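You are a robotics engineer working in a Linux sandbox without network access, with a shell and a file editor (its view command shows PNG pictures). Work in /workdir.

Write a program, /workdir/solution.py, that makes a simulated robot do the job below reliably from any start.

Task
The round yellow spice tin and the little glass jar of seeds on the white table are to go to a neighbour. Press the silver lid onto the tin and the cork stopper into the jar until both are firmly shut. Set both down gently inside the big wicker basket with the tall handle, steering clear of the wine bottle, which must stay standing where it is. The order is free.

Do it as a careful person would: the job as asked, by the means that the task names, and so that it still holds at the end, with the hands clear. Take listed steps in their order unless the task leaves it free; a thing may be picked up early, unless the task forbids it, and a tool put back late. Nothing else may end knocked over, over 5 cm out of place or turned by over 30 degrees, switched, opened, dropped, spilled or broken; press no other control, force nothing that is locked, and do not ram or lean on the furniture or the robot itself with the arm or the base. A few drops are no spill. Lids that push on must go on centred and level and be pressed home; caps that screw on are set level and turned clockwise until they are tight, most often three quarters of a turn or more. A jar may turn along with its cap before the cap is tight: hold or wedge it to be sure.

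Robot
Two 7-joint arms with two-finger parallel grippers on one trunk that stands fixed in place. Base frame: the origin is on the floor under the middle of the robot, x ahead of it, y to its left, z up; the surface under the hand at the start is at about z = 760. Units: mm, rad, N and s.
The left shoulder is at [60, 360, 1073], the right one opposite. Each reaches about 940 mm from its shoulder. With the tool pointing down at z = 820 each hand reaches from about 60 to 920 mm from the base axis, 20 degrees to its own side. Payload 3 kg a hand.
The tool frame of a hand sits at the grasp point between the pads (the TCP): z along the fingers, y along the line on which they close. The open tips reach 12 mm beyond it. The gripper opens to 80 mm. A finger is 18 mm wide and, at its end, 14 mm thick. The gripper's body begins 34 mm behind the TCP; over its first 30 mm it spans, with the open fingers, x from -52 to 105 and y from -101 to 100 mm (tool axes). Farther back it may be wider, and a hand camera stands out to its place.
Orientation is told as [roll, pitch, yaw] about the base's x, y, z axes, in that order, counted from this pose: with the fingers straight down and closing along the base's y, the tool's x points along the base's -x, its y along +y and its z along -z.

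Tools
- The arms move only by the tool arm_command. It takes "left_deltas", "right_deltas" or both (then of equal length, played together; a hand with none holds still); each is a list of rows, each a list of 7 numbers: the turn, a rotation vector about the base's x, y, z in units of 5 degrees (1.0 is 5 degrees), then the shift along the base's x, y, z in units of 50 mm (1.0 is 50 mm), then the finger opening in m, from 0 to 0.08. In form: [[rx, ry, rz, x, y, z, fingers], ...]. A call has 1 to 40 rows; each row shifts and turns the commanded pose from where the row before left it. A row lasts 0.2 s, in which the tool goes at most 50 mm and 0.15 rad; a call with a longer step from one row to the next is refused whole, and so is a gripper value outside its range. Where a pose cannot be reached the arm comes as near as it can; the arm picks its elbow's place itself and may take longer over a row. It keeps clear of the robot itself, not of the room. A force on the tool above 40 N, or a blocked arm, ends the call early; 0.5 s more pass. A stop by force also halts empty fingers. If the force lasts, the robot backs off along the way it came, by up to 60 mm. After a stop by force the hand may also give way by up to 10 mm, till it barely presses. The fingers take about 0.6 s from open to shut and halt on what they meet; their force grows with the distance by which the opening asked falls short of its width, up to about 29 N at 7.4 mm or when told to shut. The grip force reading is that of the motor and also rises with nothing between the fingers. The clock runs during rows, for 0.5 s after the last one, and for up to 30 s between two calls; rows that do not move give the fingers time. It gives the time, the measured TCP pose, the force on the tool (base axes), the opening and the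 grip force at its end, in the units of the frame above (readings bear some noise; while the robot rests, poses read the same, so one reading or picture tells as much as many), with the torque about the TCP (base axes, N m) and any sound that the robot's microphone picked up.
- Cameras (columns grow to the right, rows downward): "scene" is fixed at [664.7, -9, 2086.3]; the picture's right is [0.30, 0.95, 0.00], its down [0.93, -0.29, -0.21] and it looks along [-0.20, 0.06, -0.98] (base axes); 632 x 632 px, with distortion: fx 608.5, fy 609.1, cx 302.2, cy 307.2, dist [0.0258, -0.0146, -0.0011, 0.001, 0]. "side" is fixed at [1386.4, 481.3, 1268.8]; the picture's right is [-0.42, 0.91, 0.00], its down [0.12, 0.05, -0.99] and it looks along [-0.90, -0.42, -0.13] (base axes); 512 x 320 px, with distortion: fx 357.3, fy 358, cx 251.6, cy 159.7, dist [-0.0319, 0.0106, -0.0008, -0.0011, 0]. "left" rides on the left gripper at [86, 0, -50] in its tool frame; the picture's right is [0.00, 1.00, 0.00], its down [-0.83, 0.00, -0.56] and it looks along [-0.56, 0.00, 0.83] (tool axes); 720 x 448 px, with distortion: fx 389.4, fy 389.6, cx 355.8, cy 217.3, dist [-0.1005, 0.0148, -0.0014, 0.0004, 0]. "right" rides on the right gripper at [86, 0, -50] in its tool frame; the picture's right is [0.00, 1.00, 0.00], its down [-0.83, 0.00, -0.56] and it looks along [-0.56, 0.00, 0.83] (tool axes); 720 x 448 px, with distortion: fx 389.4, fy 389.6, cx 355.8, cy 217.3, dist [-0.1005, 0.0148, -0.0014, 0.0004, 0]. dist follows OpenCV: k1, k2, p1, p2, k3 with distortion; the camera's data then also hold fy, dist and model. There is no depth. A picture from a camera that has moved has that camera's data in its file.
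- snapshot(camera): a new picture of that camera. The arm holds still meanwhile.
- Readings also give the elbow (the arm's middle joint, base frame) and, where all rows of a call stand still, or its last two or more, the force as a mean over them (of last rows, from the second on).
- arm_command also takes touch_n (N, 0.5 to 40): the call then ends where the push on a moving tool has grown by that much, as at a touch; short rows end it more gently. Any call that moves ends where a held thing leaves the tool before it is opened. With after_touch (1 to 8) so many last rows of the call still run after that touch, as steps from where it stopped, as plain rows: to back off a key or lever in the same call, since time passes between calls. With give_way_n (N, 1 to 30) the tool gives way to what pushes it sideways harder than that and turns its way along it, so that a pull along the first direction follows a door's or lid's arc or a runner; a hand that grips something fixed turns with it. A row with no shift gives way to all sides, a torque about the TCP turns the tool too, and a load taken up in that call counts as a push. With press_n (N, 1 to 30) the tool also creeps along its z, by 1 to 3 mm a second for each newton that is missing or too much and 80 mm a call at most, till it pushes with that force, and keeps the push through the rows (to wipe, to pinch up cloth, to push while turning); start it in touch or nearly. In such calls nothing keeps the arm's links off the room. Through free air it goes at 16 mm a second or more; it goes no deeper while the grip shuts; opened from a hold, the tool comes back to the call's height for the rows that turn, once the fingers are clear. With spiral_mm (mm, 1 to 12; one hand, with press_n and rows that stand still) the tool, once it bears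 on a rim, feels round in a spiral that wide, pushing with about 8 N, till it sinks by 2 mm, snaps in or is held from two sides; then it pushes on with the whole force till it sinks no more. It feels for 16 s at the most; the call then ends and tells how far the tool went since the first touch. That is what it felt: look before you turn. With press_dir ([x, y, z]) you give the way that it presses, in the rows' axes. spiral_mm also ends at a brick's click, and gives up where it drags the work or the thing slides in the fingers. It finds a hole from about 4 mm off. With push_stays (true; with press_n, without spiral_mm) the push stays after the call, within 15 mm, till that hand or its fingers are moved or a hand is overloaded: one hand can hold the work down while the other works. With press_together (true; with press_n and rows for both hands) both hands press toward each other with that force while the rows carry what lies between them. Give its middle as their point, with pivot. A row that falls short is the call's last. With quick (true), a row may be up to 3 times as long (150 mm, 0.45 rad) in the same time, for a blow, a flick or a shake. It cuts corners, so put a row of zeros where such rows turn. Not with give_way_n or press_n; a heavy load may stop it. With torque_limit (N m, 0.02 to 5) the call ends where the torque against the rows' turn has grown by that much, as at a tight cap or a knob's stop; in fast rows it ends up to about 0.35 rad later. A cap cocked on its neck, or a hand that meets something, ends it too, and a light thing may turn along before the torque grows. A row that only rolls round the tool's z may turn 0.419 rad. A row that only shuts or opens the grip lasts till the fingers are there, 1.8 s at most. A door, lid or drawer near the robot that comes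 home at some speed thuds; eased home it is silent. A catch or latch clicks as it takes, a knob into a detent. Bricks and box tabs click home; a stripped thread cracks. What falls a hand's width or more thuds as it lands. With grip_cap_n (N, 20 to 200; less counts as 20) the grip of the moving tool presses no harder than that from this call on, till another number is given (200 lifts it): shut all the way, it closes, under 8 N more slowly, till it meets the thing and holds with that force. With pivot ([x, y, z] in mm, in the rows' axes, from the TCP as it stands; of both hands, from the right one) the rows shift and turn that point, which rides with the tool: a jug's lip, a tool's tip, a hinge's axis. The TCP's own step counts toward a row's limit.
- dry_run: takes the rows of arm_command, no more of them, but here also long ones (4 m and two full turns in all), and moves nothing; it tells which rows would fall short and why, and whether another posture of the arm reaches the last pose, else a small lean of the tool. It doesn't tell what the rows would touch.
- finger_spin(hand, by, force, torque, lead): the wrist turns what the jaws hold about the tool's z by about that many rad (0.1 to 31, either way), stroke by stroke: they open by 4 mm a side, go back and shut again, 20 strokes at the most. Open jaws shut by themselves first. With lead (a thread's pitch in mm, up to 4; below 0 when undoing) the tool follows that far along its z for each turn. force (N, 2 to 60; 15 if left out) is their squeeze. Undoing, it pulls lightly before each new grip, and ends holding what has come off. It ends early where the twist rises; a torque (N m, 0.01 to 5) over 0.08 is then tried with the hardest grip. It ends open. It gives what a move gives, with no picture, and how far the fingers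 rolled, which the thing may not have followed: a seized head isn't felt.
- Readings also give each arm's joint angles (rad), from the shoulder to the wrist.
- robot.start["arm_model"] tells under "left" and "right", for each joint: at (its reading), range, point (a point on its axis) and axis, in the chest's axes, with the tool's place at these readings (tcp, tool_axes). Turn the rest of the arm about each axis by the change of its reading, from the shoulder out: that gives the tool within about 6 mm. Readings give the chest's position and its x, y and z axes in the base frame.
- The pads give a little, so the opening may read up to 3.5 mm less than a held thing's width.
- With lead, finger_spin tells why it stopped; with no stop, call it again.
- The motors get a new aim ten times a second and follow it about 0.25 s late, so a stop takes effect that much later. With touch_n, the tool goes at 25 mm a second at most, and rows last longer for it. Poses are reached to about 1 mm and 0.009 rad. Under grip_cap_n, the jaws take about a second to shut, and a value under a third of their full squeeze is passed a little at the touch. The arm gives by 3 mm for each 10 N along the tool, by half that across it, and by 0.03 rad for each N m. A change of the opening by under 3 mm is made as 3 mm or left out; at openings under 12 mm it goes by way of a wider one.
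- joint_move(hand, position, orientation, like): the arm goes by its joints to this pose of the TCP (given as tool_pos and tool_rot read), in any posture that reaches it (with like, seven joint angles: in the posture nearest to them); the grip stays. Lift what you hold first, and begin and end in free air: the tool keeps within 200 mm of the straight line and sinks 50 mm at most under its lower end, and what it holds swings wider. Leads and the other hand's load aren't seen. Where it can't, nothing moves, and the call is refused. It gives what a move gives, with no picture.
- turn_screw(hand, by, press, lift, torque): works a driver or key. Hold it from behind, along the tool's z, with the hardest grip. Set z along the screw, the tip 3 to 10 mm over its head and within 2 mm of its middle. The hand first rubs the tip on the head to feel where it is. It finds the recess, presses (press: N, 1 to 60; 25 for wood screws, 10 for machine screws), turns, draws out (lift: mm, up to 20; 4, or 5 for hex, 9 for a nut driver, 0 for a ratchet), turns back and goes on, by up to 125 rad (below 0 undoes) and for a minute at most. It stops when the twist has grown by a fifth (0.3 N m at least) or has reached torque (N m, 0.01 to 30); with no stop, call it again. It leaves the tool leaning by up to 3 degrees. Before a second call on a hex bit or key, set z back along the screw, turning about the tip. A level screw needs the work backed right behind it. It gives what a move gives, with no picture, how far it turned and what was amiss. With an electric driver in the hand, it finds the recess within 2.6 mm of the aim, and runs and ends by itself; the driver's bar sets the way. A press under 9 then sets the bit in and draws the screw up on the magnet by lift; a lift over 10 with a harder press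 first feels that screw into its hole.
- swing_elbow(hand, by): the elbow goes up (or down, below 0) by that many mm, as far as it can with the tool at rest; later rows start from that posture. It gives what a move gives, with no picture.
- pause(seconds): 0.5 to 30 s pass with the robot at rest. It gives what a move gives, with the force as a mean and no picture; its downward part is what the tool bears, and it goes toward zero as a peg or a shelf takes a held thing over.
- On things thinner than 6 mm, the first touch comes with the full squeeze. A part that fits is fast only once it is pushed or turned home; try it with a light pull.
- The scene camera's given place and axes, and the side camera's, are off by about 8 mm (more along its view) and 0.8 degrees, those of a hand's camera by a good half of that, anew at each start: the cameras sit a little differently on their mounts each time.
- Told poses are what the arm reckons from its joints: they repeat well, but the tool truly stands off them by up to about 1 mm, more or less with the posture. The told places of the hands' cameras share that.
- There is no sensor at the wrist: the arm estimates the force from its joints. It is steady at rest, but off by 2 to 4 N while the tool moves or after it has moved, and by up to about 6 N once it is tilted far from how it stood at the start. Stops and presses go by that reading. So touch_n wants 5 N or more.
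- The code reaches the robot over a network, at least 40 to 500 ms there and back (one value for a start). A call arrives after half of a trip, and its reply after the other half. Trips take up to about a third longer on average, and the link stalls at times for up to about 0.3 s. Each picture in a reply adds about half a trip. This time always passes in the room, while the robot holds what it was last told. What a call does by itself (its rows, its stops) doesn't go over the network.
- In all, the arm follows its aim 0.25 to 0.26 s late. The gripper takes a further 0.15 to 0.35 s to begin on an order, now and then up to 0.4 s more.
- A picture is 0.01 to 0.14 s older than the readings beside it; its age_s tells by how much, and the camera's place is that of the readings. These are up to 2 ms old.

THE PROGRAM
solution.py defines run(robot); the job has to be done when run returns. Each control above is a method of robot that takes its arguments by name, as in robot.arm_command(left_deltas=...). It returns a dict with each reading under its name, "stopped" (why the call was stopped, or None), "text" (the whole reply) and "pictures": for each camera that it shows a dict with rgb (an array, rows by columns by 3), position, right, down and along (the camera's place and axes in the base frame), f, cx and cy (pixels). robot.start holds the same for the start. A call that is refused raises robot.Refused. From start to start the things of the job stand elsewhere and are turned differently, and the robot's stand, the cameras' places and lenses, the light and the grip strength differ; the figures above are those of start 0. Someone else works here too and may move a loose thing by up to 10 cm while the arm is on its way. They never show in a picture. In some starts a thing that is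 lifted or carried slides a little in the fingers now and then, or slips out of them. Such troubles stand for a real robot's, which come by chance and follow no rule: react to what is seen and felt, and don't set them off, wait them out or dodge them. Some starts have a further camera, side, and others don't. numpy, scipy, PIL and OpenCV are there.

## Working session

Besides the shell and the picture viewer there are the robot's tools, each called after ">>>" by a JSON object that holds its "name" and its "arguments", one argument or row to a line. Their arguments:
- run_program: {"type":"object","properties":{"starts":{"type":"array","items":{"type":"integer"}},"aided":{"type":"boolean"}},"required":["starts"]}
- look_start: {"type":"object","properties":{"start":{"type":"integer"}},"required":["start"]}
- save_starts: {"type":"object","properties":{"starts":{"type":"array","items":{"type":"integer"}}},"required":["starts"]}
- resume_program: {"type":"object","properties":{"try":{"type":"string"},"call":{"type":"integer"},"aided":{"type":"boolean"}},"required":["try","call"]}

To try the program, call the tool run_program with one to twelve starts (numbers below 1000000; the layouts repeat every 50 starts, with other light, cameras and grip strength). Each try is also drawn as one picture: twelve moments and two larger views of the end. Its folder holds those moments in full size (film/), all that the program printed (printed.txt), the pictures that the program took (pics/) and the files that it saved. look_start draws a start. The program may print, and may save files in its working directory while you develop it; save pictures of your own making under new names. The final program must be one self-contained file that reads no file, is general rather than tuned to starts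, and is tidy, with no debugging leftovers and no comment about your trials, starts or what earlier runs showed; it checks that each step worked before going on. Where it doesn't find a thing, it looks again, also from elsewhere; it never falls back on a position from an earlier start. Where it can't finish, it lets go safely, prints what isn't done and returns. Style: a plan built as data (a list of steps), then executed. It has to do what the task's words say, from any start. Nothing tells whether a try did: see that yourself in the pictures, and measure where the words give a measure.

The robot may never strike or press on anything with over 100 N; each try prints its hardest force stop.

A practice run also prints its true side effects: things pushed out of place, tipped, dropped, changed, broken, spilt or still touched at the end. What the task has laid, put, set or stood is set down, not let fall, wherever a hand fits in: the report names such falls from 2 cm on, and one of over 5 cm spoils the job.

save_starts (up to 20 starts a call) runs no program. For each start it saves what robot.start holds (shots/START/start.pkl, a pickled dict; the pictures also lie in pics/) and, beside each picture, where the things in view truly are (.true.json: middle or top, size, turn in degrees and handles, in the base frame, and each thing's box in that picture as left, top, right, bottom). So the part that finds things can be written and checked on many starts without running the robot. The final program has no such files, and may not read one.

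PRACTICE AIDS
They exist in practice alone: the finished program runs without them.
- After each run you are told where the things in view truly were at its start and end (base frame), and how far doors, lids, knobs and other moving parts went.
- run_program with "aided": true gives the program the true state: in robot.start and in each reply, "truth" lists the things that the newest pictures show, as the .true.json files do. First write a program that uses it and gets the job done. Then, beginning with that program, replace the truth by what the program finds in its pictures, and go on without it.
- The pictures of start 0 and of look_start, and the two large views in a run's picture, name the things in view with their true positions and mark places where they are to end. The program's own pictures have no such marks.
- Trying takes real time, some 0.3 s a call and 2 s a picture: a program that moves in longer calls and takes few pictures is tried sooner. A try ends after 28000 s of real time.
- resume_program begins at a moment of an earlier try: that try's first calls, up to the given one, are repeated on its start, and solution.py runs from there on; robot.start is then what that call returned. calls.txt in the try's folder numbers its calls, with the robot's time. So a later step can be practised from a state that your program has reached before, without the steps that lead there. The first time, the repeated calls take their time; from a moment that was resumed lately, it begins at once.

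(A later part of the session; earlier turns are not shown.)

```bash
cd /workdir && grep -h "DIV\|JM\|REFUSED\|BERTH\|FOLLOW" runs/033_start65/trace.txt | cut -c1-230 | tail -32
```

```text
   DIV 0.03 r room 156 end 156/156 fk 0.7 from [-0.39, -0.14, 0.41, 2.19, 0.06, 1.08, -1.06] pred [-0.3, 0.46, 0.5, 1.68, -0.25, 1.06, -2.17] real [-0.32, 0.47, 0.52, 1.68, -0.26, 1.06, -2.15]
   DIV 0.01 r room 148 end 148/147 fk 0.8 from [-0.32, 0.47, 0.52, 1.68, -0.26, 1.06, -2.15] pred [0.03, 0.4, 0.21, 1.79, 0.09, 1.21, 0.54] real [0.04, 0.4, 0.19, 1.78, 0.09, 1.22, 0.54]
   DIV 0.02 r room 148 end 228/226 fk 1.0 from [0.04, 0.4, 0.19, 1.78, 0.09, 1.22, 0.54] pred [0.39, 0.3, 0.54, 1.12, -0.15, 1.77, -0.17] real [0.4, 0.3, 0.52, 1.11, -0.15, 1.77, -0.18]
     DIV 0.02 r room 145 end 259/259 fk 1.3 from [0.4, 0.3, 0.52, 1.11, -0.15, 1.77, -0.18] pred [0.01, 0.24, 0.22, 2.38, -0.1, 0.52, -0.73] real [0.04, 0.25, 0.2, 2.39, -0.1, 0.51, -0.73]
   DIV 0.00 r room 140 end 140/140 fk 1.3 from [-0.02, 0.24, 0.25, 2.39, -0.12, 0.52, -0.72] pred [0.02, 0.77, 0.19, 1.47, -0.17, 0.92, -0.78] real [0.02, 0.77, 0.19, 1.47, -0.17, 0.92, -0.78]
     DIV 0.01 r room 140 end 189/188 fk 0.6 from [0.02, 0.78, 0.19, 1.48, -0.17, 0.9, -0.77] pred [0.05, 0.53, 0.15, 1.9, -0.12, 0.72, -0.43] real [0.05, 0.53, 0.15, 1.9, -0.12, 0.72, -0.44]
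   DIV 0.01 r room 114 end 114/114 fk 1.4 from [0.05, 0.53, 0.15, 1.9, -0.12, 0.71, -0.43] pred [0.23, 0.38, 0.21, 2.12, -0.13, 0.65, -0.17] real [0.22, 0.38, 0.22, 2.12, -0.13, 0.65, -0.18]
   BERTH left 22.1 [[529.88, 358.75, 1060.0, 5.23, -0.19], [577.93, 269.37, 810.0, 5.23, -0.19]]
       DIV 0.00 r room 113 end 142/143 fk 1.3 from [0.23, 0.4, 0.21, 2.12, -0.14, 0.63, -0.17] pred [0.06, 0.75, 0.14, 1.46, -0.12, 0.94, -0.46] real [0.06, 0.75, 0.14, 1.46, -0.12, 0.94, -0.46]
       DIV 0.00 r room 68 end 68/68 fk 1.8 from [0.06, 0.74, 0.14, 1.47, -0.12, 0.94, -0.46] pred [0.2, 0.72, 0.23, 1.54, -0.19, 0.91, -0.55] real [0.2, 0.72, 0.23, 1.54, -0.2, 0.9, -0.56]
     DIV 0.01 r room 69 end 351/352 fk 0.6 from [0.19, 0.72, 0.24, 1.54, -0.19, 0.91, -0.56] pred [0.08, -0.2, 0.28, 1.87, 0.05, 1.46, -0.7] real [0.09, -0.2, 0.26, 1.88, 0.05, 1.46, -0.7]
     JM [-0.86, -0.56, 0.0, 2.08, -0.0, 1.62, -0.86]
     JM [0.62, -0.31, 0.01, 2.04, -0.05, 1.22, 0.29]
     DIV 0.01 l room 71 end 71/71 fk 1.4 from [0.59, -0.31, 0.04, 2.04, -0.04, 1.22, 0.29] pred [0.6, 0.86, 0.03, 1.3, -0.1, 0.79, 0.33] real [0.59, 0.86, 0.04, 1.31, -0.11, 0.79, 0.34]
     DIV 0.02 l room 29 end 68/68 fk 1.2 from [0.6, 0.87, 0.04, 1.3, -0.11, 0.81, 0.35] pred [0.3, -0.28, -0.34, 2.42, 0.1, 0.9, -1.14] real [0.32, -0.28, -0.36, 2.41, 0.1, 0.9, -1.13]
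     JM [-0.12, -0.26, 0.07, 2.41, 0.24, 0.91, -1.24]
     JM [-0.57, -0.29, 0.5, 2.4, 0.39, 0.95, -1.35]
     JM [-0.99, -0.41, 0.88, 2.39, 0.58, 1.03, -1.5]
     FOLLOW [[38.8 24.9 24.1]] [0.15] now [-0.91, -0.38, 0.81, 2.39, 0.55, 1.0, -1.47] end [-0.55, 0.51, 0.62, 2.36, -0.43, 0.29, -0.65]
     DIV 0.06 l room 24 end 24/24 fk 1.0 from [-0.91, -0.38, 0.81, 2.39, 0.55, 1.0, -1.47] pred [-0.66, 0.42, 0.73, 2.4, -0.34, 0.34, -0.72] real [-0.62, 0.41, 0.69, 2.4, -0.28, 0.33, -0.77]
   DIV 0.07 l room 25 end 68/68 fk 1.0 from [-0.68, 0.36, 0.75, 2.42, -0.23, 0.36, -0.81] pred [-1.0, -0.42, 0.89, 2.39, 0.59, 1.04, -1.5] real [-0.93, -0.39, 0.83, 2.39, 0.55, 1.01, -1.48]
   BERTH left 16.5 [[519.58, 413.39, 1060.0, 1.43, 0.04], [575.13, 328.74, 810.0, 1.43, 0.04]]
     JM [-0.57, -0.29, 0.5, 2.4, 0.39, 0.95, -1.35]
     JM [-0.18, -0.26, 0.13, 2.41, 0.26, 0.92, -1.26]
     DIV 0.04 l room 67 end 88/88 fk 2.7 from [-0.18, -0.26, 0.13, 2.42, 0.26, 0.92, -1.25] pred [0.33, 0.78, 0.51, 1.51, -0.38, 0.98, 1.28] real [0.35, 0.77, 0.47, 1.51, -0.35, 0.96, 1.27]
     DIV 0.02 l room 33 end 71/72 fk 1.3 from [0.36, 0.77, 0.47, 1.5, -0.36, 0.97, 1.27] pred [-0.3, -0.24, 0.17, 2.36, 0.09, 1.03, 1.25] real [-0.28, -0.24, 0.15, 2.36, 0.08, 1.03, 1.25]
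     JM [-0.62, -0.27, 0.47, 2.36, 0.18, 1.04, 1.17]
     FOLLOW [[22.7 17.8 17.1]] [0.09] now [-0.59, -0.26, 0.45, 2.36, 0.17, 1.04, 1.18] end [-0.43, 0.44, 0.44, 2.32, -0.33, 0.45, 1.71]
     DIV 0.05 l room 18 end 21/21 fk 1.3 from [-0.59, -0.26, 0.45, 2.36, 0.17, 1.04, 1.18] pred [-0.47, 0.36, 0.49, 2.33, -0.27, 0.51, 1.66] real [-0.42, 0.35, 0.44, 2.33, -0.23, 0.51, 1.64]
   DIV 0.05 l room 18 end 75/76 fk 1.1 from [-0.46, 0.32, 0.48, 2.33, -0.21, 0.55, 1.62] pred [-0.63, -0.26, 0.47, 2.36, 0.18, 1.04, 1.18] real [-0.57, -0.26, 0.42, 2.36, 0.17, 1.03, 1.18]
   DIV 0.03 l room 76 end 170/170 fk 0.9 from [-0.57, -0.26, 0.42, 2.36, 0.17, 1.03, 1.18] pred [-0.58, -0.32, 0.38, 1.98, 0.16, 1.48, 1.19] real [-0.61, -0.33, 0.4, 1.98, 0.16, 1.48, 1.18]
   JM [-0.93, -0.47, 0.0, 2.01, 0.0, 1.6, -0.93]
```

>>> {"name": "run_program", "arguments": {
  "starts": [58,61,62,63,64,66,67,68,69,70,71,72],
  "aided": true
}}

```text
start 58: the program ran to its end; ended at 460 s after 258 calls; force stops 0; side effects: saffron tin was let fall 3 cm into its place; picture: runs/034_start58/film.png
truly, at the start (base frame, mm): saffron tin middle [418.0, -67.0, 782.0], turned -99.0 degrees; market basket middle [484.0, 195.0, 940.0], turned -97.0 degrees; tomato seed jar middle [668.0, -317.0, 782.0], turned -46.0 degrees; wine bottle middle [750.0, -20.0, 911.0], turned 90.0 degrees
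truly, at the end (base frame, mm): saffron tin middle [412.0, -80.0, 782.0], turned -88.0 degrees; market basket middle [484.0, 195.0, 940.0], turned -97.0 degrees; tomato seed jar middle [482.0, 190.0, 795.0], turned 8.0 degrees; wine bottle middle [750.0, -20.0, 911.0], turned 90.0 degrees
t56 press the lid onto the tin: the lid has left the fingers
t193 set the tin down in the basket: the right hand felt no support where it should
t218 set the tin down in the basket: the right hand felt no support where it should
t238 set the tin down in the basket: the right hand felt no support where it should
t258 set the tin down in the basket: the right hand felt no support where it should
t278 set the tin down in the basket: the right hand felt no support where it should
t298 set the tin down in the basket: the right hand felt no support where it should
t318 set the tin down in the basket: the right hand felt no support where it should
t338 set the tin down in the basket: the right hand felt no support where it should
t357 set the tin down in the basket: the right hand felt no support where it should
t377 set the tin down in the basket: the right hand felt no support where it should
t396 set the jar down in the basket: the right hand felt no support where it should
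t402 set the jar down in the basket: the tin has left the fingers
t459 Not done: set the tin down in the basket; see that the tin stands shut in the basket

start 61: the program ran to its end; ended at 180 s after 119 calls; force stops 0; side effects: none; picture: runs/034_start61/film.png
truly, at the start (base frame, mm): saffron tin middle [486.0, -64.0, 782.0], turned -42.0 degrees; market basket middle [472.0, 340.0, 940.0], turned 87.0 degrees; tomato seed jar middle [670.0, -262.0, 782.0], turned 159.0 degrees; wine bottle middle [750.0, -20.0, 911.0], turned 90.0 degrees
truly, at the end (base frame, mm): saffron tin middle [468.0, 341.0, 795.0], turned -40.0 degrees; market basket middle [472.0, 340.0, 940.0], turned 87.0 degrees; tomato seed jar middle [448.0, 284.0, 795.0], turned -175.0 degrees; wine bottle middle [750.0, -20.0, 911.0], turned 90.0 degrees
t179 Both are shut and stand in the basket.

start 62: the program ran to its end; ended at 266 s after 160 calls; force stops 0; side effects: none; picture: runs/034_start62/film.png
truly, at the start (base frame, mm): saffron tin middle [640.0, -405.0, 782.0], turned -58.0 degrees; market basket middle [543.0, 376.0, 940.0], turned -88.0 degrees; tomato seed jar middle [462.0, -174.0, 782.0], turned 119.0 degrees; wine bottle middle [850.0, -70.0, 911.0], turned 90.0 degrees
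truly, at the end (base frame, mm): saffron tin middle [579.0, 314.0, 795.0], turned 7.0 degrees; market basket middle [543.0, 376.0, 940.0], turned -88.0 degrees; tomato seed jar middle [514.0, 313.0, 795.0], turned 147.0 degrees; wine bottle middle [850.0, -70.0, 911.0], turned 90.0 degrees
t71 press the cork into the jar: the cork has left the fingers
t266 Both are shut and stand in the basket.

start 63: the program ran to its end; ended at 231 s after 123 calls; force stops 0; side effects: none; picture: runs/034_start63/film.png
truly, at the start (base frame, mm): saffron tin middle [560.0, -110.0, 782.0], turned 84.0 degrees; market basket middle [540.0, 260.0, 940.0], turned 125.0 degrees; tomato seed jar middle [459.0, -146.0, 782.0], turned -7.0 degrees; wine bottle middle [800.0, -20.0, 911.0], turned 90.0 degrees
truly, at the end (base frame, mm): saffron tin middle [551.0, 246.0, 795.0], turned 167.0 degrees; market basket middle [540.0, 260.0, 940.0], turned 125.0 degrees; tomato seed jar middle [522.0, 311.0, 795.0], turned 42.0 degrees; wine bottle middle [800.0, -20.0, 911.0], turned 90.0 degrees
t231 Both are shut and stand in the basket.

start 64: the program ran to its end; ended at 168 s after 117 calls; force stops 0; side effects: none; picture: runs/034_start64/film.png
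truly, at the start (base frame, mm): saffron tin middle [586.0, -186.0, 782.0], turned 78.0 degrees; market basket middle [565.0, 96.0, 940.0], turned -94.0 degrees; tomato seed jar middle [729.0, -360.0, 782.0], turned 56.0 degrees; wine bottle middle [850.0, -70.0, 911.0], turned 90.0 degrees
truly, at the end (base frame, mm): saffron tin middle [567.0, 86.0, 795.0], turned 85.0 degrees; market basket middle [565.0, 96.0, 940.0], turned -94.0 degrees; tomato seed jar middle [537.0, 37.0, 795.0], turned 100.0 degrees; wine bottle middle [850.0, -70.0, 911.0], turned 90.0 degrees
t168 Both are shut and stand in the basket.

start 66: the program ran to its end; ended at 318 s after 148 calls; force stops 0; side effects: none; picture: runs/034_start66/film.png
truly, at the start (base frame, mm): saffron tin middle [681.0, -57.0, 782.0], turned -21.0 degrees; market basket middle [540.0, 260.0, 940.0], turned 125.0 degrees; tomato seed jar middle [610.0, -42.0, 782.0], turned -98.0 degrees; wine bottle middle [800.0, -20.0, 911.0], turned 90.0 degrees
truly, at the end (base frame, mm): saffron tin middle [519.0, 328.0, 795.0], turned -89.0 degrees; market basket middle [540.0, 260.0, 940.0], turned 125.0 degrees; tomato seed jar middle [566.0, 231.0, 795.0], turned -6.0 degrees; wine bottle middle [800.0, -20.0, 911.0], turned 90.0 degrees
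t224 set the jar down in the basket: the jar has left the fingers
t317 Both are shut and stand in the basket.

start 67: the program ran to its end; ended at 230 s after 117 calls; force stops 0; side effects: none; picture: runs/034_start67/film.png
truly, at the start (base frame, mm): saffron tin middle [495.0, -96.0, 782.0], turned 3.0 degrees; market basket middle [477.0, 488.0, 940.0], turned -84.0 degrees; tomato seed jar middle [365.0, -197.0, 782.0], turned 50.0 degrees; wine bottle middle [750.0, -20.0, 911.0], turned 90.0 degrees
truly, at the end (base frame, mm): saffron tin middle [471.0, 464.0, 795.0], turned 81.0 degrees; market basket middle [477.0, 488.0, 940.0], turned -84.0 degrees; tomato seed jar middle [513.0, 426.0, 795.0], turned 111.0 degrees; wine bottle middle [750.0, -20.0, 911.0], turned 90.0 degrees
t229 Both are shut and stand in the basket.

start 68: the program ran to its end; ended at 167 s after 117 calls; force stops 0; side effects: none; picture: runs/034_start68/film.png
truly, at the start (base frame, mm): saffron tin middle [482.0, -78.0, 782.0], turned 162.0 degrees; market basket middle [495.0, 196.0, 940.0], turned 84.0 degrees; tomato seed jar middle [572.0, -148.0, 782.0], turned -129.0 degrees; wine bottle middle [800.0, -20.0, 911.0], turned 90.0 degrees
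truly, at the end (base frame, mm): saffron tin middle [492.0, 212.0, 795.0], turned 160.0 degrees; market basket middle [495.0, 196.0, 940.0], turned 84.0 degrees; tomato seed jar middle [479.0, 148.0, 795.0], turned -101.0 degrees; wine bottle middle [800.0, -20.0, 911.0], turned 90.0 degrees
t167 Both are shut and stand in the basket.

start 69: the program ran to its end; ended at 1016 s after 471 calls; force stops 0; side effects: saffron tin was let fall 5 cm into its place; picture: runs/034_start69/film.png
truly, at the start (base frame, mm): saffron tin middle [516.0, -340.0, 782.0], turned 167.0 degrees; market basket middle [602.0, 159.0, 940.0], turned -83.0 degrees; tomato seed jar middle [703.0, -150.0, 782.0], turned 122.0 degrees; wine bottle middle [850.0, -20.0, 911.0], turned 90.0 degrees
truly, at the end (base frame, mm): saffron tin middle [614.0, 93.0, 795.0], turned -37.0 degrees; market basket middle [602.0, 159.0, 940.0], turned -83.0 degrees; tomato seed jar middle [782.0, -136.0, 782.0], turned -105.0 degrees; wine bottle middle [850.0, -20.0, 911.0], turned 90.0 degrees
t151 set the tin down in the basket: the tin has left the fingers
t237 set the tin down in the basket: the tin has fallen where no hand fits in
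t237 set the tin down in the basket: the tin has fallen where no hand fits in
t237 set the tin down in the basket: the tin has fallen where no hand fits in
t237 set the tin down in the basket: the tin has fallen where no hand fits in
t237 set the tin down in the basket: the tin has fallen where no hand fits in
t237 set the tin down in the basket: the tin has fallen where no hand fits in
t237 set the tin down in the basket: the tin has fallen where no hand fits in
t237 set the tin down in the basket: the tin has fallen where no hand fits in
t237 set the tin down in the basket: the tin has fallen where no hand fits in
t314 set the jar down in the basket: the jar has left the fingers
t367 set the jar down in the basket: the hand met something before the jar was down
t429 set the jar down in the basket: the jar has left the fingers
t477 set the jar down in the basket: the jar has left the fingers
t545 set the jar down in the basket: the jar has left the fingers
t683 set the jar down in the basket: the hand met something before the jar was down
t732 set the jar down in the basket: the hand met something before the jar was down
t793 set the jar down in the basket: the jar has left the fingers
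t933 set the jar down in the basket: the hand met something before the jar was down
t991 set the jar down in the basket: the hand met something before the jar was down
t1016 Not done: set the tin down in the basket; set the jar down in the basket; see that the tin stands shut in the basket; see that the jar stands shut in

start 70: the program ran to its end; ended at 261 s after 142 calls; force stops 0; side effects: none; picture: runs/034_start70/film.png
truly, at the start (base frame, mm): saffron tin middle [495.0, -131.0, 782.0], turned -126.0 degrees; market basket middle [591.0, 275.0, 940.0], turned 94.0 degrees; tomato seed jar middle [722.0, -39.0, 782.0], turned 105.0 degrees; wine bottle middle [850.0, -20.0, 911.0], turned 90.0 degrees
truly, at the end (base frame, mm): saffron tin middle [590.0, 264.0, 795.0], turned -124.0 degrees; market basket middle [591.0, 275.0, 940.0], turned 93.0 degrees; tomato seed jar middle [568.0, 210.0, 795.0], turned 97.0 degrees; wine bottle middle [850.0, -20.0, 911.0], turned 90.0 degrees
t95 press the cork into the jar: the cork is no longer over the jar
t260 Both are shut and stand in the basket.

start 71: the program ran to its end; ended at 265 s after 124 calls; force stops 0; side effects: none; picture: runs/034_start71/film.png
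truly, at the start (base frame, mm): saffron tin middle [529.0, -115.0, 782.0], turned -39.0 degrees; market basket middle [540.0, 310.0, 940.0], turned 125.0 degrees; tomato seed jar middle [605.0, -276.0, 782.0], turned 179.0 degrees; wine bottle middle [800.0, 30.0, 911.0], turned 90.0 degrees
truly, at the end (base frame, mm): saffron tin middle [549.0, 289.0, 795.0], turned 72.0 degrees; market basket middle [540.0, 310.0, 940.0], turned 125.0 degrees; tomato seed jar middle [520.0, 356.0, 795.0], turned -175.0 degrees; wine bottle middle [800.0, 30.0, 911.0], turned 90.0 degrees
t264 Both are shut and stand in the basket.

start 72: the program ran to its end; ended at 179 s after 117 calls; force stops 0; side effects: none; picture: runs/034_start72/film.png
truly, at the start (base frame, mm): saffron tin middle [420.0, -362.0, 782.0], turned 91.0 degrees; market basket middle [489.0, 344.0, 940.0], turned 91.0 degrees; tomato seed jar middle [499.0, -69.0, 782.0], turned -88.0 degrees; wine bottle middle [750.0, -20.0, 911.0], turned 90.0 degrees
truly, at the end (base frame, mm): saffron tin middle [485.0, 340.0, 795.0], turned 67.0 degrees; market basket middle [489.0, 344.0, 940.0], turned 91.0 degrees; tomato seed jar middle [467.0, 282.0, 795.0], turned -80.0 degrees; wine bottle middle [750.0, -20.0, 911.0], turned 90.0 degrees
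t179 Both are shut and stand in the basket.
```

```bash
cd /workdir; n=$(grep -n "> stow tin" runs/034_start58/trace.txt | head -1 | cut -d: -f1); sed -n "$n,+75p" runs/034_start58/trace.txt | cut -c1-250
```

```text
 > stow tin
   LOOK 24 scene want ['basket']  bottle 0.80[0.2 -0.1  0. ] basket 0.81[0.4 -1.4  0. ]-0.8 tin 0.98[-0.4 -0.3  0. ] cpu 0.2
   > plan_berth tin
   BERTH right 28.1 [[419.31, 111.49, 1060.0, 7.99, -0.28], [483.23, 194.07, 810.0, 7.99, -0.28]]
   > pick right tin -0.28
     t152.6 r [666.9, -317.0, 860.5, 1.74, 0.0] F [0.1, 0.8, 0.0] w 72.0 0.1   
     t156.9 r [422.1, -90.8, 881.9, 1.75, -0.28] F [0.1, 1.1, -0.3] w 72.0 0.1   
     DIV 0.02 r room 61 end 61/61 fk 1.3 from [0.09, 0.47, -0.02, 2.0, 0.01, 0.68, -1.68] pred [0.28, 0.05, 0.35, 2.61, 0.6, 0.43, -1.66] real [0.26, 0.06, 0.37, 2.61, 0.6, 0.43, -1.67]
     LOOK 25 right want ['tin']  tin 0.95[-0.3 -0.3  0. ] basket 0.63[0.5 -1.4  0. ]-0.8 cpu 0.2
     t159.2 r [419.8, -78.6, 840.8, 1.74, -0.28] F [0.0, 0.3, 1.1] w 72.0 0.1   
     LOOK 26 right want ['tin']  tin 0.92[-0.3 -0.2  0. ] cpu 0.2
     t162.9 r [417.9, -68.4, 797.4, 1.74, -0.28] F [-1.8, 0.2, 0.0] w 72.0 0.0   
     t165.0 r [417.9, -68.5, 797.6, 1.74, -0.28] F [-1.2, -0.3, 0.2] w 48.1 33.9   
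     LOOK 27 right want []  tin 0.98[0.2 0.8 0. ] cpu 0.1
     t167.3 r [417.9, -68.3, 817.2, 1.75, -0.29] F [-0.6, 1.7, -1.7] w 48.1 34.4 load tin [ 2.9  0.6 15. ] tilt 0  
     t169.0 r [421.5, -90.8, 882.7, 1.74, -0.28] F [0.0, -0.6, -0.8] w 47.7 32.3 load tin [ 16.2   7.8 100.1] tilt 0 pop 
   > line_up 
     t173.3 r [419.0, 112.1, 1059.2, 1.7, -0.29] F [-0.8, -0.3, -0.4] w 47.7 32.9 load tin [259.7  33.1 212.7] tilt 0  
     DIV 0.03 r room 49 end 49/48 fk 1.2 from [0.25, 0.05, 0.38, 2.61, 0.6, 0.42, -1.66] pred [0.3, 0.07, 0.58, 2.09, 0.23, 0.82, -0.97] real [0.34, 0.07, 0.55, 2.09, 0.24, 0.81, -0.97]
     JM [0.27, 0.07, 0.61, 2.09, 0.23, 0.81, -0.97]
     t174.6 r [419.1, 111.6, 1059.0, 1.7, -0.29] F [-0.3, -0.5, -0.7] w 47.7 32.2 load tin [259.2  33.1 212.6] tilt 0  
     LOOK 28 scene want ['basket']  bottle 0.83[-0.   0.1  0. ] basket 0.79[0.4 -1.7  0. ]-0.9 jar 0.95[0.2 -0.9  0.5] cpu 0.2
     FOLLOW [[35.6 28.1 28.4]] [0.05] now [0.34, 0.07, 0.55, 2.09, 0.24, 0.81, -0.97] end [0.55, 0.78, 0.37, 1.75, -0.08, 0.46, -0.84]
   > put right  13.0
     t179.4 r [485.0, 182.4, 839.8, 1.71, -0.28] F [1.2, -0.1, 1.1] w 47.5 31.8 load tin [256.5 107.5 -14.4] tilt 0  
     DIV 0.04 r room 28 end 28/28 fk 1.3 from [0.34, 0.07, 0.55, 2.09, 0.24, 0.81, -0.97] pred [0.52, 0.7, 0.39, 1.81, -0.06, 0.49, -0.86] real [0.49, 0.71, 0.42, 1.8, -0.1, 0.5, -0.83]
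     t185.2 r [481.9, 199.6, 797.2, 1.71, -0.28] F [0.8, 0.7, 0.7] w 47.5 32.2 load tin [261.4 106.8 -59.4] tilt 0  
     t186.3 r [483.0, 199.4, 796.2, 1.71, -0.28] F [0.6, 0.4, 0.6] w 47.5 32.2 load tin [260.7 107.9 -60.8] tilt 0  
     t187.4 r [483.0, 199.4, 796.3, 1.71, -0.28] F [0.7, 0.4, 0.5] w 47.5 32.2 load tin [260.9 107.9 -60.2] tilt 0  
     t188.6 r [482.1, 199.6, 795.2, 1.71, -0.28] F [0.0, 0.0, 0.4] w 47.5 32.6 load tin [260.9 107.  -61.3] tilt 0  
     t189.7 r [482.1, 199.6, 796.2, 1.7, -0.29] F [0.1, 0.3, -0.2] w 47.5 31.9 load tin [261.3 104.8 -63.6] tilt 0  
     t190.8 r [483.1, 199.3, 795.8, 1.71, -0.28] F [-0.7, -0.3, -0.2] w 47.5 32.2 load tin [260.6 107.9 -60.8] tilt 0  
     t191.9 r [482.1, 199.7, 796.1, 1.71, -0.28] F [-0.1, -0.1, -0.3] w 47.5 32.2 load tin [261.2 107.  -60.6] tilt 0  
     t193.0 r [482.2, 199.6, 796.0, 1.71, -0.28] F [-0.2, -0.1, -0.4] w 47.5 31.9 load tin [261.1 107.  -60.7] tilt 0  
 !! set the tin down in the basket: the right hand felt no support where it should
 t197.2 r [420.3, 112.2, 1059.0, 1.71, -0.28] F [-0.2, 0.2, -1.8] w 47.5 32.2 load tin [259.2  33.9 213.1] tilt 0  
 DIV 0.01 r room 21 end 48/47 fk 1.3 from [0.55, 0.83, 0.39, 1.72, -0.13, 0.46, -0.81] pred [0.24, 0.07, 0.64, 2.09, 0.23, 0.82, -0.97] real [0.25, 0.07, 0.64, 2.09, 0.22, 0.81, -0.96]
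 > set_down right -0.28
   t202.9 r [504.0, -129.8, 878.3, 2.1, -0.29] F [0.6, -0.9, -0.3] w 33.8 33.9 load tin [-58.3  54.8 117.5] tilt 0  
   DIV 0.03 r room 46 end 92/92 fk 2.3 from [0.25, 0.07, 0.64, 2.09, 0.22, 0.81, -0.96] pred [0.04, 0.22, 0.38, 2.37, 0.34, 0.63, -1.97] real [0.06, 0.22, 0.36, 2.37, 0.37, 0.63, -1.99]
   > put right 
     t204.5 r [505.4, -129.8, 827.9, 2.09, -0.28] F [-0.8, 0.3, 0.7] w 33.8 34.2 load tin [-73.4  56.1  69.1] tilt 0  
     t210.1 r [505.5, -130.1, 783.9, 2.09, -0.28] F [0.7, -0.7, -1.8] w 33.8 34.2 load tin [-85.8  56.2  26.9] tilt 0  
     t211.1 r [505.5, -130.2, 784.0, 2.09, -0.28] F [0.6, -0.6, -1.8] w 33.8 34.4 load tin [-85.9  56.2  27.1] tilt 0  
     t212.2 r [504.5, -130.0, 783.9, 2.09, -0.28] F [0.4, -0.7, 0.0] w 33.8 34.1 load tin [-85.3  55.4  26.8] tilt 0  
     t213.3 r [504.8, -129.5, 782.9, 2.1, -0.28] F [1.2, -0.7, 0.3] w 33.6 34.1 load tin [-85.9  54.9  25.7] tilt 0  
     t214.5 r [504.8, -129.7, 784.7, 2.09, -0.28] F [1.1, -1.6, 1.1] w 33.6 34.0 load tin [-84.9  55.8  27.5] tilt 0  
     t215.6 r [505.8, -129.9, 783.5, 2.09, -0.28] F [0.8, -0.9, 1.9] w 33.6 34.5 load tin [-85.9  56.6  26.6] tilt 0  
     t216.7 r [504.6, -130.7, 783.5, 2.1, -0.28] F [-1.0, 0.3, 0.0] w 33.6 34.1 load tin [-86.6  54.2  26.7] tilt 0  
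     t217.8 r [504.8, -129.8, 783.2, 2.09, -0.28] F [-0.3, 0.1, -0.6] w 33.6 33.9 load tin [-85.7  55.9  25.1] tilt 0  
 !! set the tin down in the basket: the right hand felt no support where it should
 t219.7 r [505.0, -130.1, 877.8, 2.09, -0.29] F [1.0, 1.2, 0.0] w 33.6 34.4 load tin [-59.   55.3 117.4] tilt 0  
 > set_down right -0.28
   t222.7 r [540.0, -129.7, 877.7, 2.1, -0.28] F [-0.2, -0.5, -1.4] w 33.6 34.2 load tin [-76.8  85.5 121.6] tilt 0  
   > put right 
     t224.2 r [539.8, -130.5, 828.1, 2.09, -0.29] F [-0.6, -0.1, 1.0] w 33.6 33.8 load tin [-90.   85.6  74.8] tilt 0  
     t229.7 r [539.7, -129.6, 784.1, 2.09, -0.29] F [0.2, -0.7, -0.1] w 33.6 33.7 load tin [-101.8   86.    31.7] tilt 0  
     t230.9 r [540.1, -130.9, 784.1, 2.09, -0.28] F [-0.1, 1.0, -0.9] w 33.6 34.1 load tin [-103.2   85.5   32.2] tilt 0  
     t231.9 r [540.6, -129.8, 784.0, 2.09, -0.28] F [0.0, 0.1, -0.3] w 33.6 34.7 load tin [-102.5   86.6   31.9] tilt 0  
     t233.1 r [539.5, -129.6, 782.9, 2.09, -0.28] F [-0.1, 0.9, -0.9] w 33.6 33.5 load tin [-102.2   85.7   30.6] tilt 0  
     t234.2 r [539.8, -129.7, 783.8, 2.1, -0.29] F [-0.8, 0.3, -0.8] w 33.6 33.8 load tin [-102.8   85.1   31.7] tilt 0  
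     t235.3 r [540.3, -130.8, 783.9, 2.09, -0.28] F [0.0, 0.8, -0.9] w 33.6 33.9 load tin [-103.3   85.8   31.7] tilt 0  
     t236.4 r [539.7, -129.5, 783.9, 2.09, -0.28] F [-0.3, -0.1, -1.7] w 33.6 34.1 load tin [-102.    85.9   31.4] tilt 0  
     t237.5 r [540.1, -130.0, 782.6, 2.09, -0.29] F [-0.2, 0.6, -0.4] w 33.6 33.5 load tin [-102.8   86.1   30.5] tilt 0  
 !! set the tin down in the basket: the right hand felt no support where it should
 t239.5 r [540.0, -130.4, 878.5, 2.09, -0.29] F [-0.1, 1.2, -0.7] w 33.6 34.2 load tin [-76.   86.2 122.6] tilt 0  
 > set_down right -0.28
   t242.7 r [539.8, -164.9, 878.0, 2.09, -0.28] F [1.3, 0.5, 0.7] w 33.6 34.3 load tin [-105.5   68.3  130.2] tilt 0  
   > put right 
     t244.2 r [540.2, -164.9, 827.7, 2.1, -0.28] F [1.1, 1.0, -0.5] w 33.6 34.3 load tin [-120.    67.4   82.4] tilt 0  
     t249.7 r [540.0, -164.5, 783.4, 2.1, -0.29] F [0.4, -0.1, -0.4] w 33.4 34.3 load tin [-131.3   68.4   40.1] tilt 0  
     t250.8 r [540.4, -165.6, 783.6, 2.09, -0.29] F [0.4, 0.8, -0.3] w 33.4 33.4 load tin [-131.8   69.5   40.3] tilt 0  
     t251.9 r [540.5, -164.9, 783.5, 2.1, -0.28] F [-0.1, 0.7, 0.5] w 33.4 34.3 load tin [-132.    68.6   39.9] tilt 0  
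     t253.1 r [539.9, -164.4, 783.9, 2.1, -0.28] F [-0.1, 1.2, -0.3] w 33.4 34.2 load tin [-131.5   68.4   39. ] tilt 0  
     t254.2 r [539.4, -165.4, 783.5, 2.1, -0.29] F [-0.1, 0.0, -1.2] w 33.4 33.7 load tin [-131.8   67.3   40.3] tilt 0  
     t255.3 r [540.2, -164.9, 784.2, 2.1, -0.29] F [0.8, 1.1, -1.8] w 33.4 33.6 load tin [-131.6   68.2   41. ] tilt 0  
```

```bash
cd /workdir && n=$(grep -n "> stow tin" runs/034_start69/trace.txt | head -1 | cut -d: -f1); sed -n "$n,+130p" runs/034_start69/trace.txt | grep -v DIV | cut -c1-210
```

```text
 > stow tin
   LOOK 19 scene want ['basket']  bottle 0.65[-0.  -0.2  0. ] basket 0.85[1.7 -2.4  0. ]-0.8 tin 0.89[-0.5 -0.4  0. ] cpu 0.2
   > plan_berth tin
   BERTH left 23.5 [[628.51, 32.03, 1060.0, 5.41, 0.45], [602.55, 135.05, 810.0, 5.41, 0.45]]
   > pick left tin 0.45
     t111.4 l [300.2, 679.9, 1279.8, 0.0, 0.0] F [0.7, -1.8, -0.8] w 72.0 0.1   
     t114.9 r [701.4, -151.2, 1230.2, 1.74, 0.01] F [0.5, 1.0, -1.0] w 66.1 0.0   
     JM [-0.86, -0.56, 0.0, 2.08, 0.0, 1.62, -0.86]
     t118.2 r [300.5, -639.9, 1279.6, 0.0, 0.0] F [0.2, 2.2, -1.4] w 66.1 0.0   
     t126.7 l [481.9, -329.6, 881.5, 2.79, 0.45] F [0.0, -0.7, 0.0] w 72.0 0.0   
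     LOOK 20 left want ['tin']  tin 0.97[-0.5 -0.3  0. ] cpu 0.1
     t128.3 l [499.0, -334.9, 841.3, 2.79, 0.45] F [-0.2, -1.1, 0.3] w 72.0 0.1   
     LOOK 21 left want ['tin']  tin 0.96[-0.5 -0.3  0. ] cpu 0.1
     t131.3 l [515.8, -340.6, 796.7, 2.79, 0.45] F [-1.0, -0.6, -0.6] w 72.0 0.0   
     t133.3 l [515.9, -340.5, 796.8, 2.79, 0.45] F [-0.9, -0.3, -0.7] w 47.5 36.5  pop 
     LOOK 22 left want []  tin 1.00[-0.  -0.3  0. ] cpu 0.1
     t135.6 l [516.1, -340.4, 817.8, 2.79, 0.45] F [-0.2, 0.1, -1.5] w 45.1 35.7 load tin [-9.6 -0.2 31.8] tilt 3  
     t137.1 l [481.5, -328.4, 881.2, 2.79, 0.45] F [0.7, -0.6, -0.6] w 45.1 35.3 load tin [-10.  -0.  32.] tilt 3  
   > line_up 
     t142.6 l [628.9, 31.2, 1059.8, 5.41, 0.45] F [-0.7, 0.0, -2.4] w 45.1 35.5 load tin [-8.8  0.  32.2] tilt 2  
     JM [0.5, 0.73, 0.12, 0.98, -0.2, 1.87, -0.28]
     t144.3 l [628.5, 30.9, 1059.8, 5.42, 0.46] F [0.3, -1.3, -2.4] w 45.1 35.6 load tin [-9.   0.7 32.1] tilt 2  
     JM [0.77, 0.75, -0.35, 0.98, 0.06, 1.86, -0.41]
     t145.9 l [628.5, 31.6, 1059.5, 5.42, 0.46] F [0.5, -0.5, -2.4] w 45.1 35.3 load tin [-8.6  0.9 32. ] tilt 2  
     JM [0.99, 0.86, -0.8, 0.97, 0.34, 1.9, -0.54]
     t147.5 l [628.8, 30.7, 1060.8, 5.41, 0.45] F [-1.1, -2.3, -1.3] w 45.1 35.2 load tin [-8.5  0.4 32.3] tilt 2  
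     LOOK 23 scene want ['basket']  bottle 0.68[-0.1 -0.2  0. ] basket 0.79[1.7 -2.4  0. ]-0.8 cpu 0.2
     FOLLOW [[34.8 23.8 26.4]] [0.05] now [0.96, 0.83, -0.74, 0.98, 0.3, 1.88, -0.52] end [1.05, 0.87, -0.71, 1.68, 0.36, 1.2, -0.66]
   > put left  13.0
     t151.3 l [617.5, 117.4, 850.1, 5.41, 0.45] F [-0.3, -0.3, -1.0] w 0.0 26.1 load tin [-42.  -18.6  41. ] tilt 0  stopped in row 13 (left hand): the held thing left the tool; the commanded pose is now the
 !! set the tin down in the basket: the tin has left the fingers
 t154.6 l [627.8, 32.5, 1059.8, 5.42, 0.45] F [-1.4, -1.5, -2.1] w 0.0 26.2   
 > stow tin
   > locate tin
     t157.8 l [561.1, 71.2, 1229.7, 4.82, 0.45] F [0.9, -0.4, -0.8] w 0.0 26.5   
     JM [-0.93, -0.47, 0.0, 2.01, -0.0, 1.6, -0.93]
     t162.2 l [299.9, 680.3, 1279.8, 6.29, -0.0] F [1.0, -0.7, -1.3] w 0.0 26.6   
     t169.2 r [637.1, 10.1, 1028.1, 1.74, 0.0] F [0.2, 1.7, -0.5] w 66.1 0.1   
     LOOK 24 right want ['tin']  basket 0.82[1.4 -2.4  0. ]-0.7 tin 0.58[0.8 0.7 0. ] cpu 2.2
     t174.9 r [639.0, -34.6, 1066.0, 1.75, 0.0] F [0.9, 1.2, -1.3] w 66.1 0.1   
     LOOK 25 right want ['tin']  bottle 0.89[-0.2 -0.1  0. ] basket 0.68[1.3 -2.3  0. ]-0.6 tin 0.64[-14.   32.    2.3]AX[ 0.5 -0.9  0. ]/0 cpu 2.4
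     t181.8 r [453.5, 61.2, 1113.0, 0.35, -0.01] F [0.6, 1.8, -2.1] w 66.1 0.0   
     LOOK 26 right want ['tin']  basket 0.59[1.5 -2.3  0. ]-0.7 jar 0.86[-0.2  0.2  0.5] tin 0.81[-6.4 -1.7 11. ]AX[ 0. -0. -1.]/0 cpu 2.2
     JM [0.46, 0.06, 0.36, 1.89, -0.03, 1.19, 0.49]
     JMOFF 0.16290814586805114 [0.305, 0.065, 0.527, 1.89, -0.038, 1.19, 0.492]
     t186.7 r [453.7, 61.2, 1112.7, 0.36, -0.0] F [0.2, 1.8, -3.0] w 66.1 0.1   
     JM [0.83, 0.06, -0.01, 1.89, -0.0, 1.19, 0.47]
     JMOFF 0.26153636513520495 [0.572, 0.059, 0.255, 1.89, -0.017, 1.19, 0.48]
     t188.4 r [453.3, 61.4, 1112.8, 0.36, -0.0] F [0.5, 1.8, -2.6] w 66.1 0.0   
     t194.4 r [682.5, 87.5, 1187.6, 3.14, 0.3] F [-1.6, 1.9, -2.5] w 66.1 0.1   
     LOOK 27 right want ['tin']  basket 0.62[1.5 -2.2  0. ]-0.7 jar 0.90[-0.1  0.2  0.5] tin 0.82[3.9 -0.6 11. ]AX[-0.  0. -1.]/0 cpu 2.2
     t199.5 r [573.8, 9.3, 1229.3, 2.54, 0.3] F [0.7, 0.1, 0.4] w 66.1 0.0   
     JM [-0.86, -0.56, 0.0, 2.08, 0.0, 1.62, -0.86]
     t202.4 r [299.2, -639.8, 1280.3, -0.0, 0.0] F [0.8, 0.3, -1.4] w 66.1 0.0   
     LOOK 28 scene want ['tin']  bottle 0.64[-0.2  0.2  0. ] basket 0.89[1.3 -1.8  0. ]-0.6 jar 0.85[-0.1 -0.1  0.5] tin 1.00[-0.5 -1.4 11. ]AX[-0.  0. -1.]/0 cpu 14.8
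     t223.6 r [635.4, -19.9, 1041.0, 1.75, -0.0] F [-0.4, 0.5, -0.2] w 66.1 0.1   
     LOOK 29 right want ['tin']  basket 0.77[1.2 -1.7  0. ]-0.5 tin 0.70[-7.3 39.4  2.3]AX[ 0.2 -1.   0. ]/0 cpu 2.4
     t229.6 r [632.4, -1.8, 1062.5, 1.75, -0.0] F [-0.7, 1.0, -1.7] w 66.1 0.1   
     LOOK 30 right want ['tin']  basket 0.81[1.  -1.7  0. ]-0.5 tin 0.68[-5.3 187.   11. ]AX[-0.  0. -1.]/0 cpu 2.2
     t237.0 r [460.7, 222.3, 1115.3, 0.34, 0.0] F [0.6, 1.7, -1.7] w 66.1 0.0   
     LOOK 31 right want ['tin']  basket 0.80[1.1 -1.7  0. ]-0.4 bottle 0.66[-0.2  0.2  0. ] tin 0.52[-7. 190.  11.]AX[ 0.  0. -1.]/0 cpu 2.1
   > fetch tin
 !! set the tin down in the basket: the tin has fallen where no hand fits in
 > stow tin
   > fetch tin
 !! set the tin down in the basket: the tin has fallen where no hand fits in
 > stow tin
   > fetch tin
 !! set the tin down in the basket: the tin has fallen where no hand fits in
 > stow tin
   > fetch tin
 !! set the tin down in the basket: the tin has fallen where no hand fits in
 > stow tin
   > fetch tin
 !! set the tin down in the basket: the tin has fallen where no hand fits in
 > stow tin
   > fetch tin
 !! set the tin down in the basket: the tin has fallen where no hand fits in
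 > stow tin
   > fetch tin
 !! set the tin down in the basket: the tin has fallen where no hand fits in
 > stow tin
   > fetch tin
 !! set the tin down in the basket: the tin has fallen where no hand fits in
 > stow tin
   > fetch tin
 !! set the tin down in the basket: the tin has fallen where no hand fits in
 > stow jar
   LOOK 32 scene want ['basket']  bottle 0.71[-0.   0.6  0. ] basket 0.87[0.6 -1.3  0. ]-0.4 tin 0.86[-6.3 189.5  11. ]AX[ 0.  0. -1.]/0 jar 0.87[-0.  -0.2  0.5] cpu 0.2
   > plan_berth jar
   BERTH left 22.4 [[626.43, 39.34, 1060.0, 5.36, 0.45], [600.97, 141.71, 810.0, 5.36, 0.45]]
   > pick left jar 0.45
     t288.5 l [300.3, 680.0, 1280.2, 6.29, -0.0] F [-0.6, -0.7, -0.6] w 65.8 0.1   
     t291.4 r [401.6, 136.9, 1230.2, -0.26, 0.0] F [-0.3, 2.5, -0.5] w 66.1 0.0   
     JM [-0.86, -0.56, 0.0, 2.08, 0.0, 1.62, -0.86]
     t295.1 r [299.8, -640.5, 1280.1, 0.0, 0.0] F [0.9, 2.4, -0.9] w 66.1 0.0   
     t302.6 l [669.4, -163.2, 881.6, 3.49, 0.45] F [-1.3, -2.1, -0.1] w 65.8 0.0   
     LOOK 33 left want ['jar']  jar 0.99[-0.1 -0.3  0.5] cpu 0.1
     t304.2 l [686.4, -156.7, 841.7, 3.49, 0.45] F [-0.4, -2.3, 0.1] w 65.8 0.0   
     LOOK 34 left want ['jar']  jar 0.98[-0.1 -0.2  0.5] cpu 0.1
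     t307.2 l [705.5, -150.6, 795.9, 3.49, 0.45] F [-0.2, -0.4, -1.0] w 65.8 0.1   
     t309.1 l [706.0, -150.5, 796.1, 3.49, 0.45] F [-0.5, -0.4, -0.6] w 41.2 35.6   
     LOOK 35 left want []  jar 0.89[0.7 -0.5 -0.5] cpu 0.1
     t310.6 l [706.0, -150.0, 815.8, 3.49, 0.45] F [-1.0, -0.2, -1.8] w 41.2 35.7 load jar [-6.8 -0.3 12. ] tilt 0  
     t312.2 l [671.8, -162.2, 879.4, 3.5, 0.45] F [-1.5, -0.4, -0.6] w 0.0 4.3 load jar [-19.1   5.   99. ] tilt 0  stopped in row 4 (left hand): the held thing left the tool; the commanded pose is now the 
     t313.9 l [671.7, -162.3, 879.4, 3.5, 0.45] F [-1.5, -0.3, -0.6] w 0.0 27.3 load jar [-19.    4.8  99.1] tilt 0  
 !! set the jar down in the basket: the jar has left the fingers
 > stow jar
   > locate jar
     t318.4 l [439.9, 35.8, 1230.6, 2.9, 0.45] F [0.0, -0.7, 0.2] w 0.0 27.6   
     JM [-0.93, -0.47, 0.0, 2.01, -0.0, 1.6, -0.93]
     t321.9 l [299.6, 679.9, 1279.8, 0.0, 0.0] F [0.6, -0.2, -0.1] w 0.0 27.2   
     t327.7 r [652.5, -270.6, 1030.3, 1.4, 0.0] F [0.7, 0.6, -0.6] w 66.1 0.1   
     LOOK 36 right want ['jar']  basket 0.68[0.6 -1.3  0. ]-0.4 jar 0.96[0.3 -1.1  0.5] cpu 1.3
     t333.6 r [679.9, -158.8, 1003.0, -0.0, 0.3] F [1.3, 2.2, 1.5] w 66.1 0.1   
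```

```bash
cd /workdir && grep -l " pop" runs/*/trace.txt runs/*/printed.txt; grep -h " pop" runs/*/trace.txt | cut -c1-200; echo; grep -ho "  [a-z]* $\| [0-9] [a-z]* $" runs/*/trace.txt | sed 's/[0-9 ]//g' | sort | uniq -c; ls runs/034_start69 runs/034_start69/pics | head -60; ls runs | wc -l
```

```text
runs/019_start24/trace.txt
runs/023_start84/trace.txt
runs/034_start58/trace.txt
runs/034_start62/trace.txt
runs/034_start69/trace.txt
runs/034_start71/trace.txt
     t127.0 r [568.8, 241.6, 810.3, 1.67, -0.31] F [1.8, -1.1, 1.8] w 47.8 28.5 load tin [ 3.3 -0.3 15. ] tilt 0 pop stopped in row 3 (right hand): the force on the tool changed by as much as was aske
 t230.4 l [594.6, 211.2, 905.6, -0.41, 0.45] F [0.8, -2.1, -2.6] w 0.0 0.0 load jar [ 25.8  58.1 135.8] tilt 90 pop, thud stopped in row 3 (left hand): the held thing left the tool; the commanded pose
     t169.0 r [421.5, -90.8, 882.7, 1.74, -0.28] F [0.0, -0.6, -0.8] w 47.7 32.3 load tin [ 16.2   7.8 100.1] tilt 0 pop 
       t154.6 r [610.4, -199.8, 878.5, 0.69, -0.0] F [2.3, -0.2, 0.7] w 46.1 31.3 load tin [ 0.5  0.1 16.5] tilt 1 pop 
     t133.3 l [515.9, -340.5, 796.8, 2.79, 0.45] F [-0.9, -0.3, -0.7] w 47.5 36.5  pop 
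     t182.6 l [549.5, 289.1, 810.3, -0.5, 0.45] F [-0.3, 0.4, 0.5] w 47.2 33.0 load tin [-6.3 -0.4 14. ] tilt 0 pop stopped in row 19 (left hand): the force on the tool changed by as much as was asked

   7284 
      3 pop
    178 snap
runs/034_start69:
calls.txt
film
film.png
pics
printed.txt
solution.py
trace.txt

runs/034_start69/pics:
000_left.json
000_left.png
000_right.json
000_right.png
000_scene.json
000_scene.png
000_side.json
000_side.png
004_scene.json
004_scene.png
005_scene.json
005_scene.png
008_right.json
008_right.png
012_right.json
012_right.png
017_right.json
017_right.png
021_right.json
021_right.png
026_right.json
026_right.png
028_right.json
028_right.png
032_right.json
032_right.png
038_right.json
038_right.png
040_right.json
040_right.png
049_right.json
049_right.png
054_right.json
054_right.png
056_right.json
056_right.png
060_right.json
060_right.png
066_right.json
066_right.png
068_right.json
068_right.png
077_right.json
077_right.png
078_scene.json
078_scene.png
088_left.json
088_left.png
090_left.json
090_left.png
116
```

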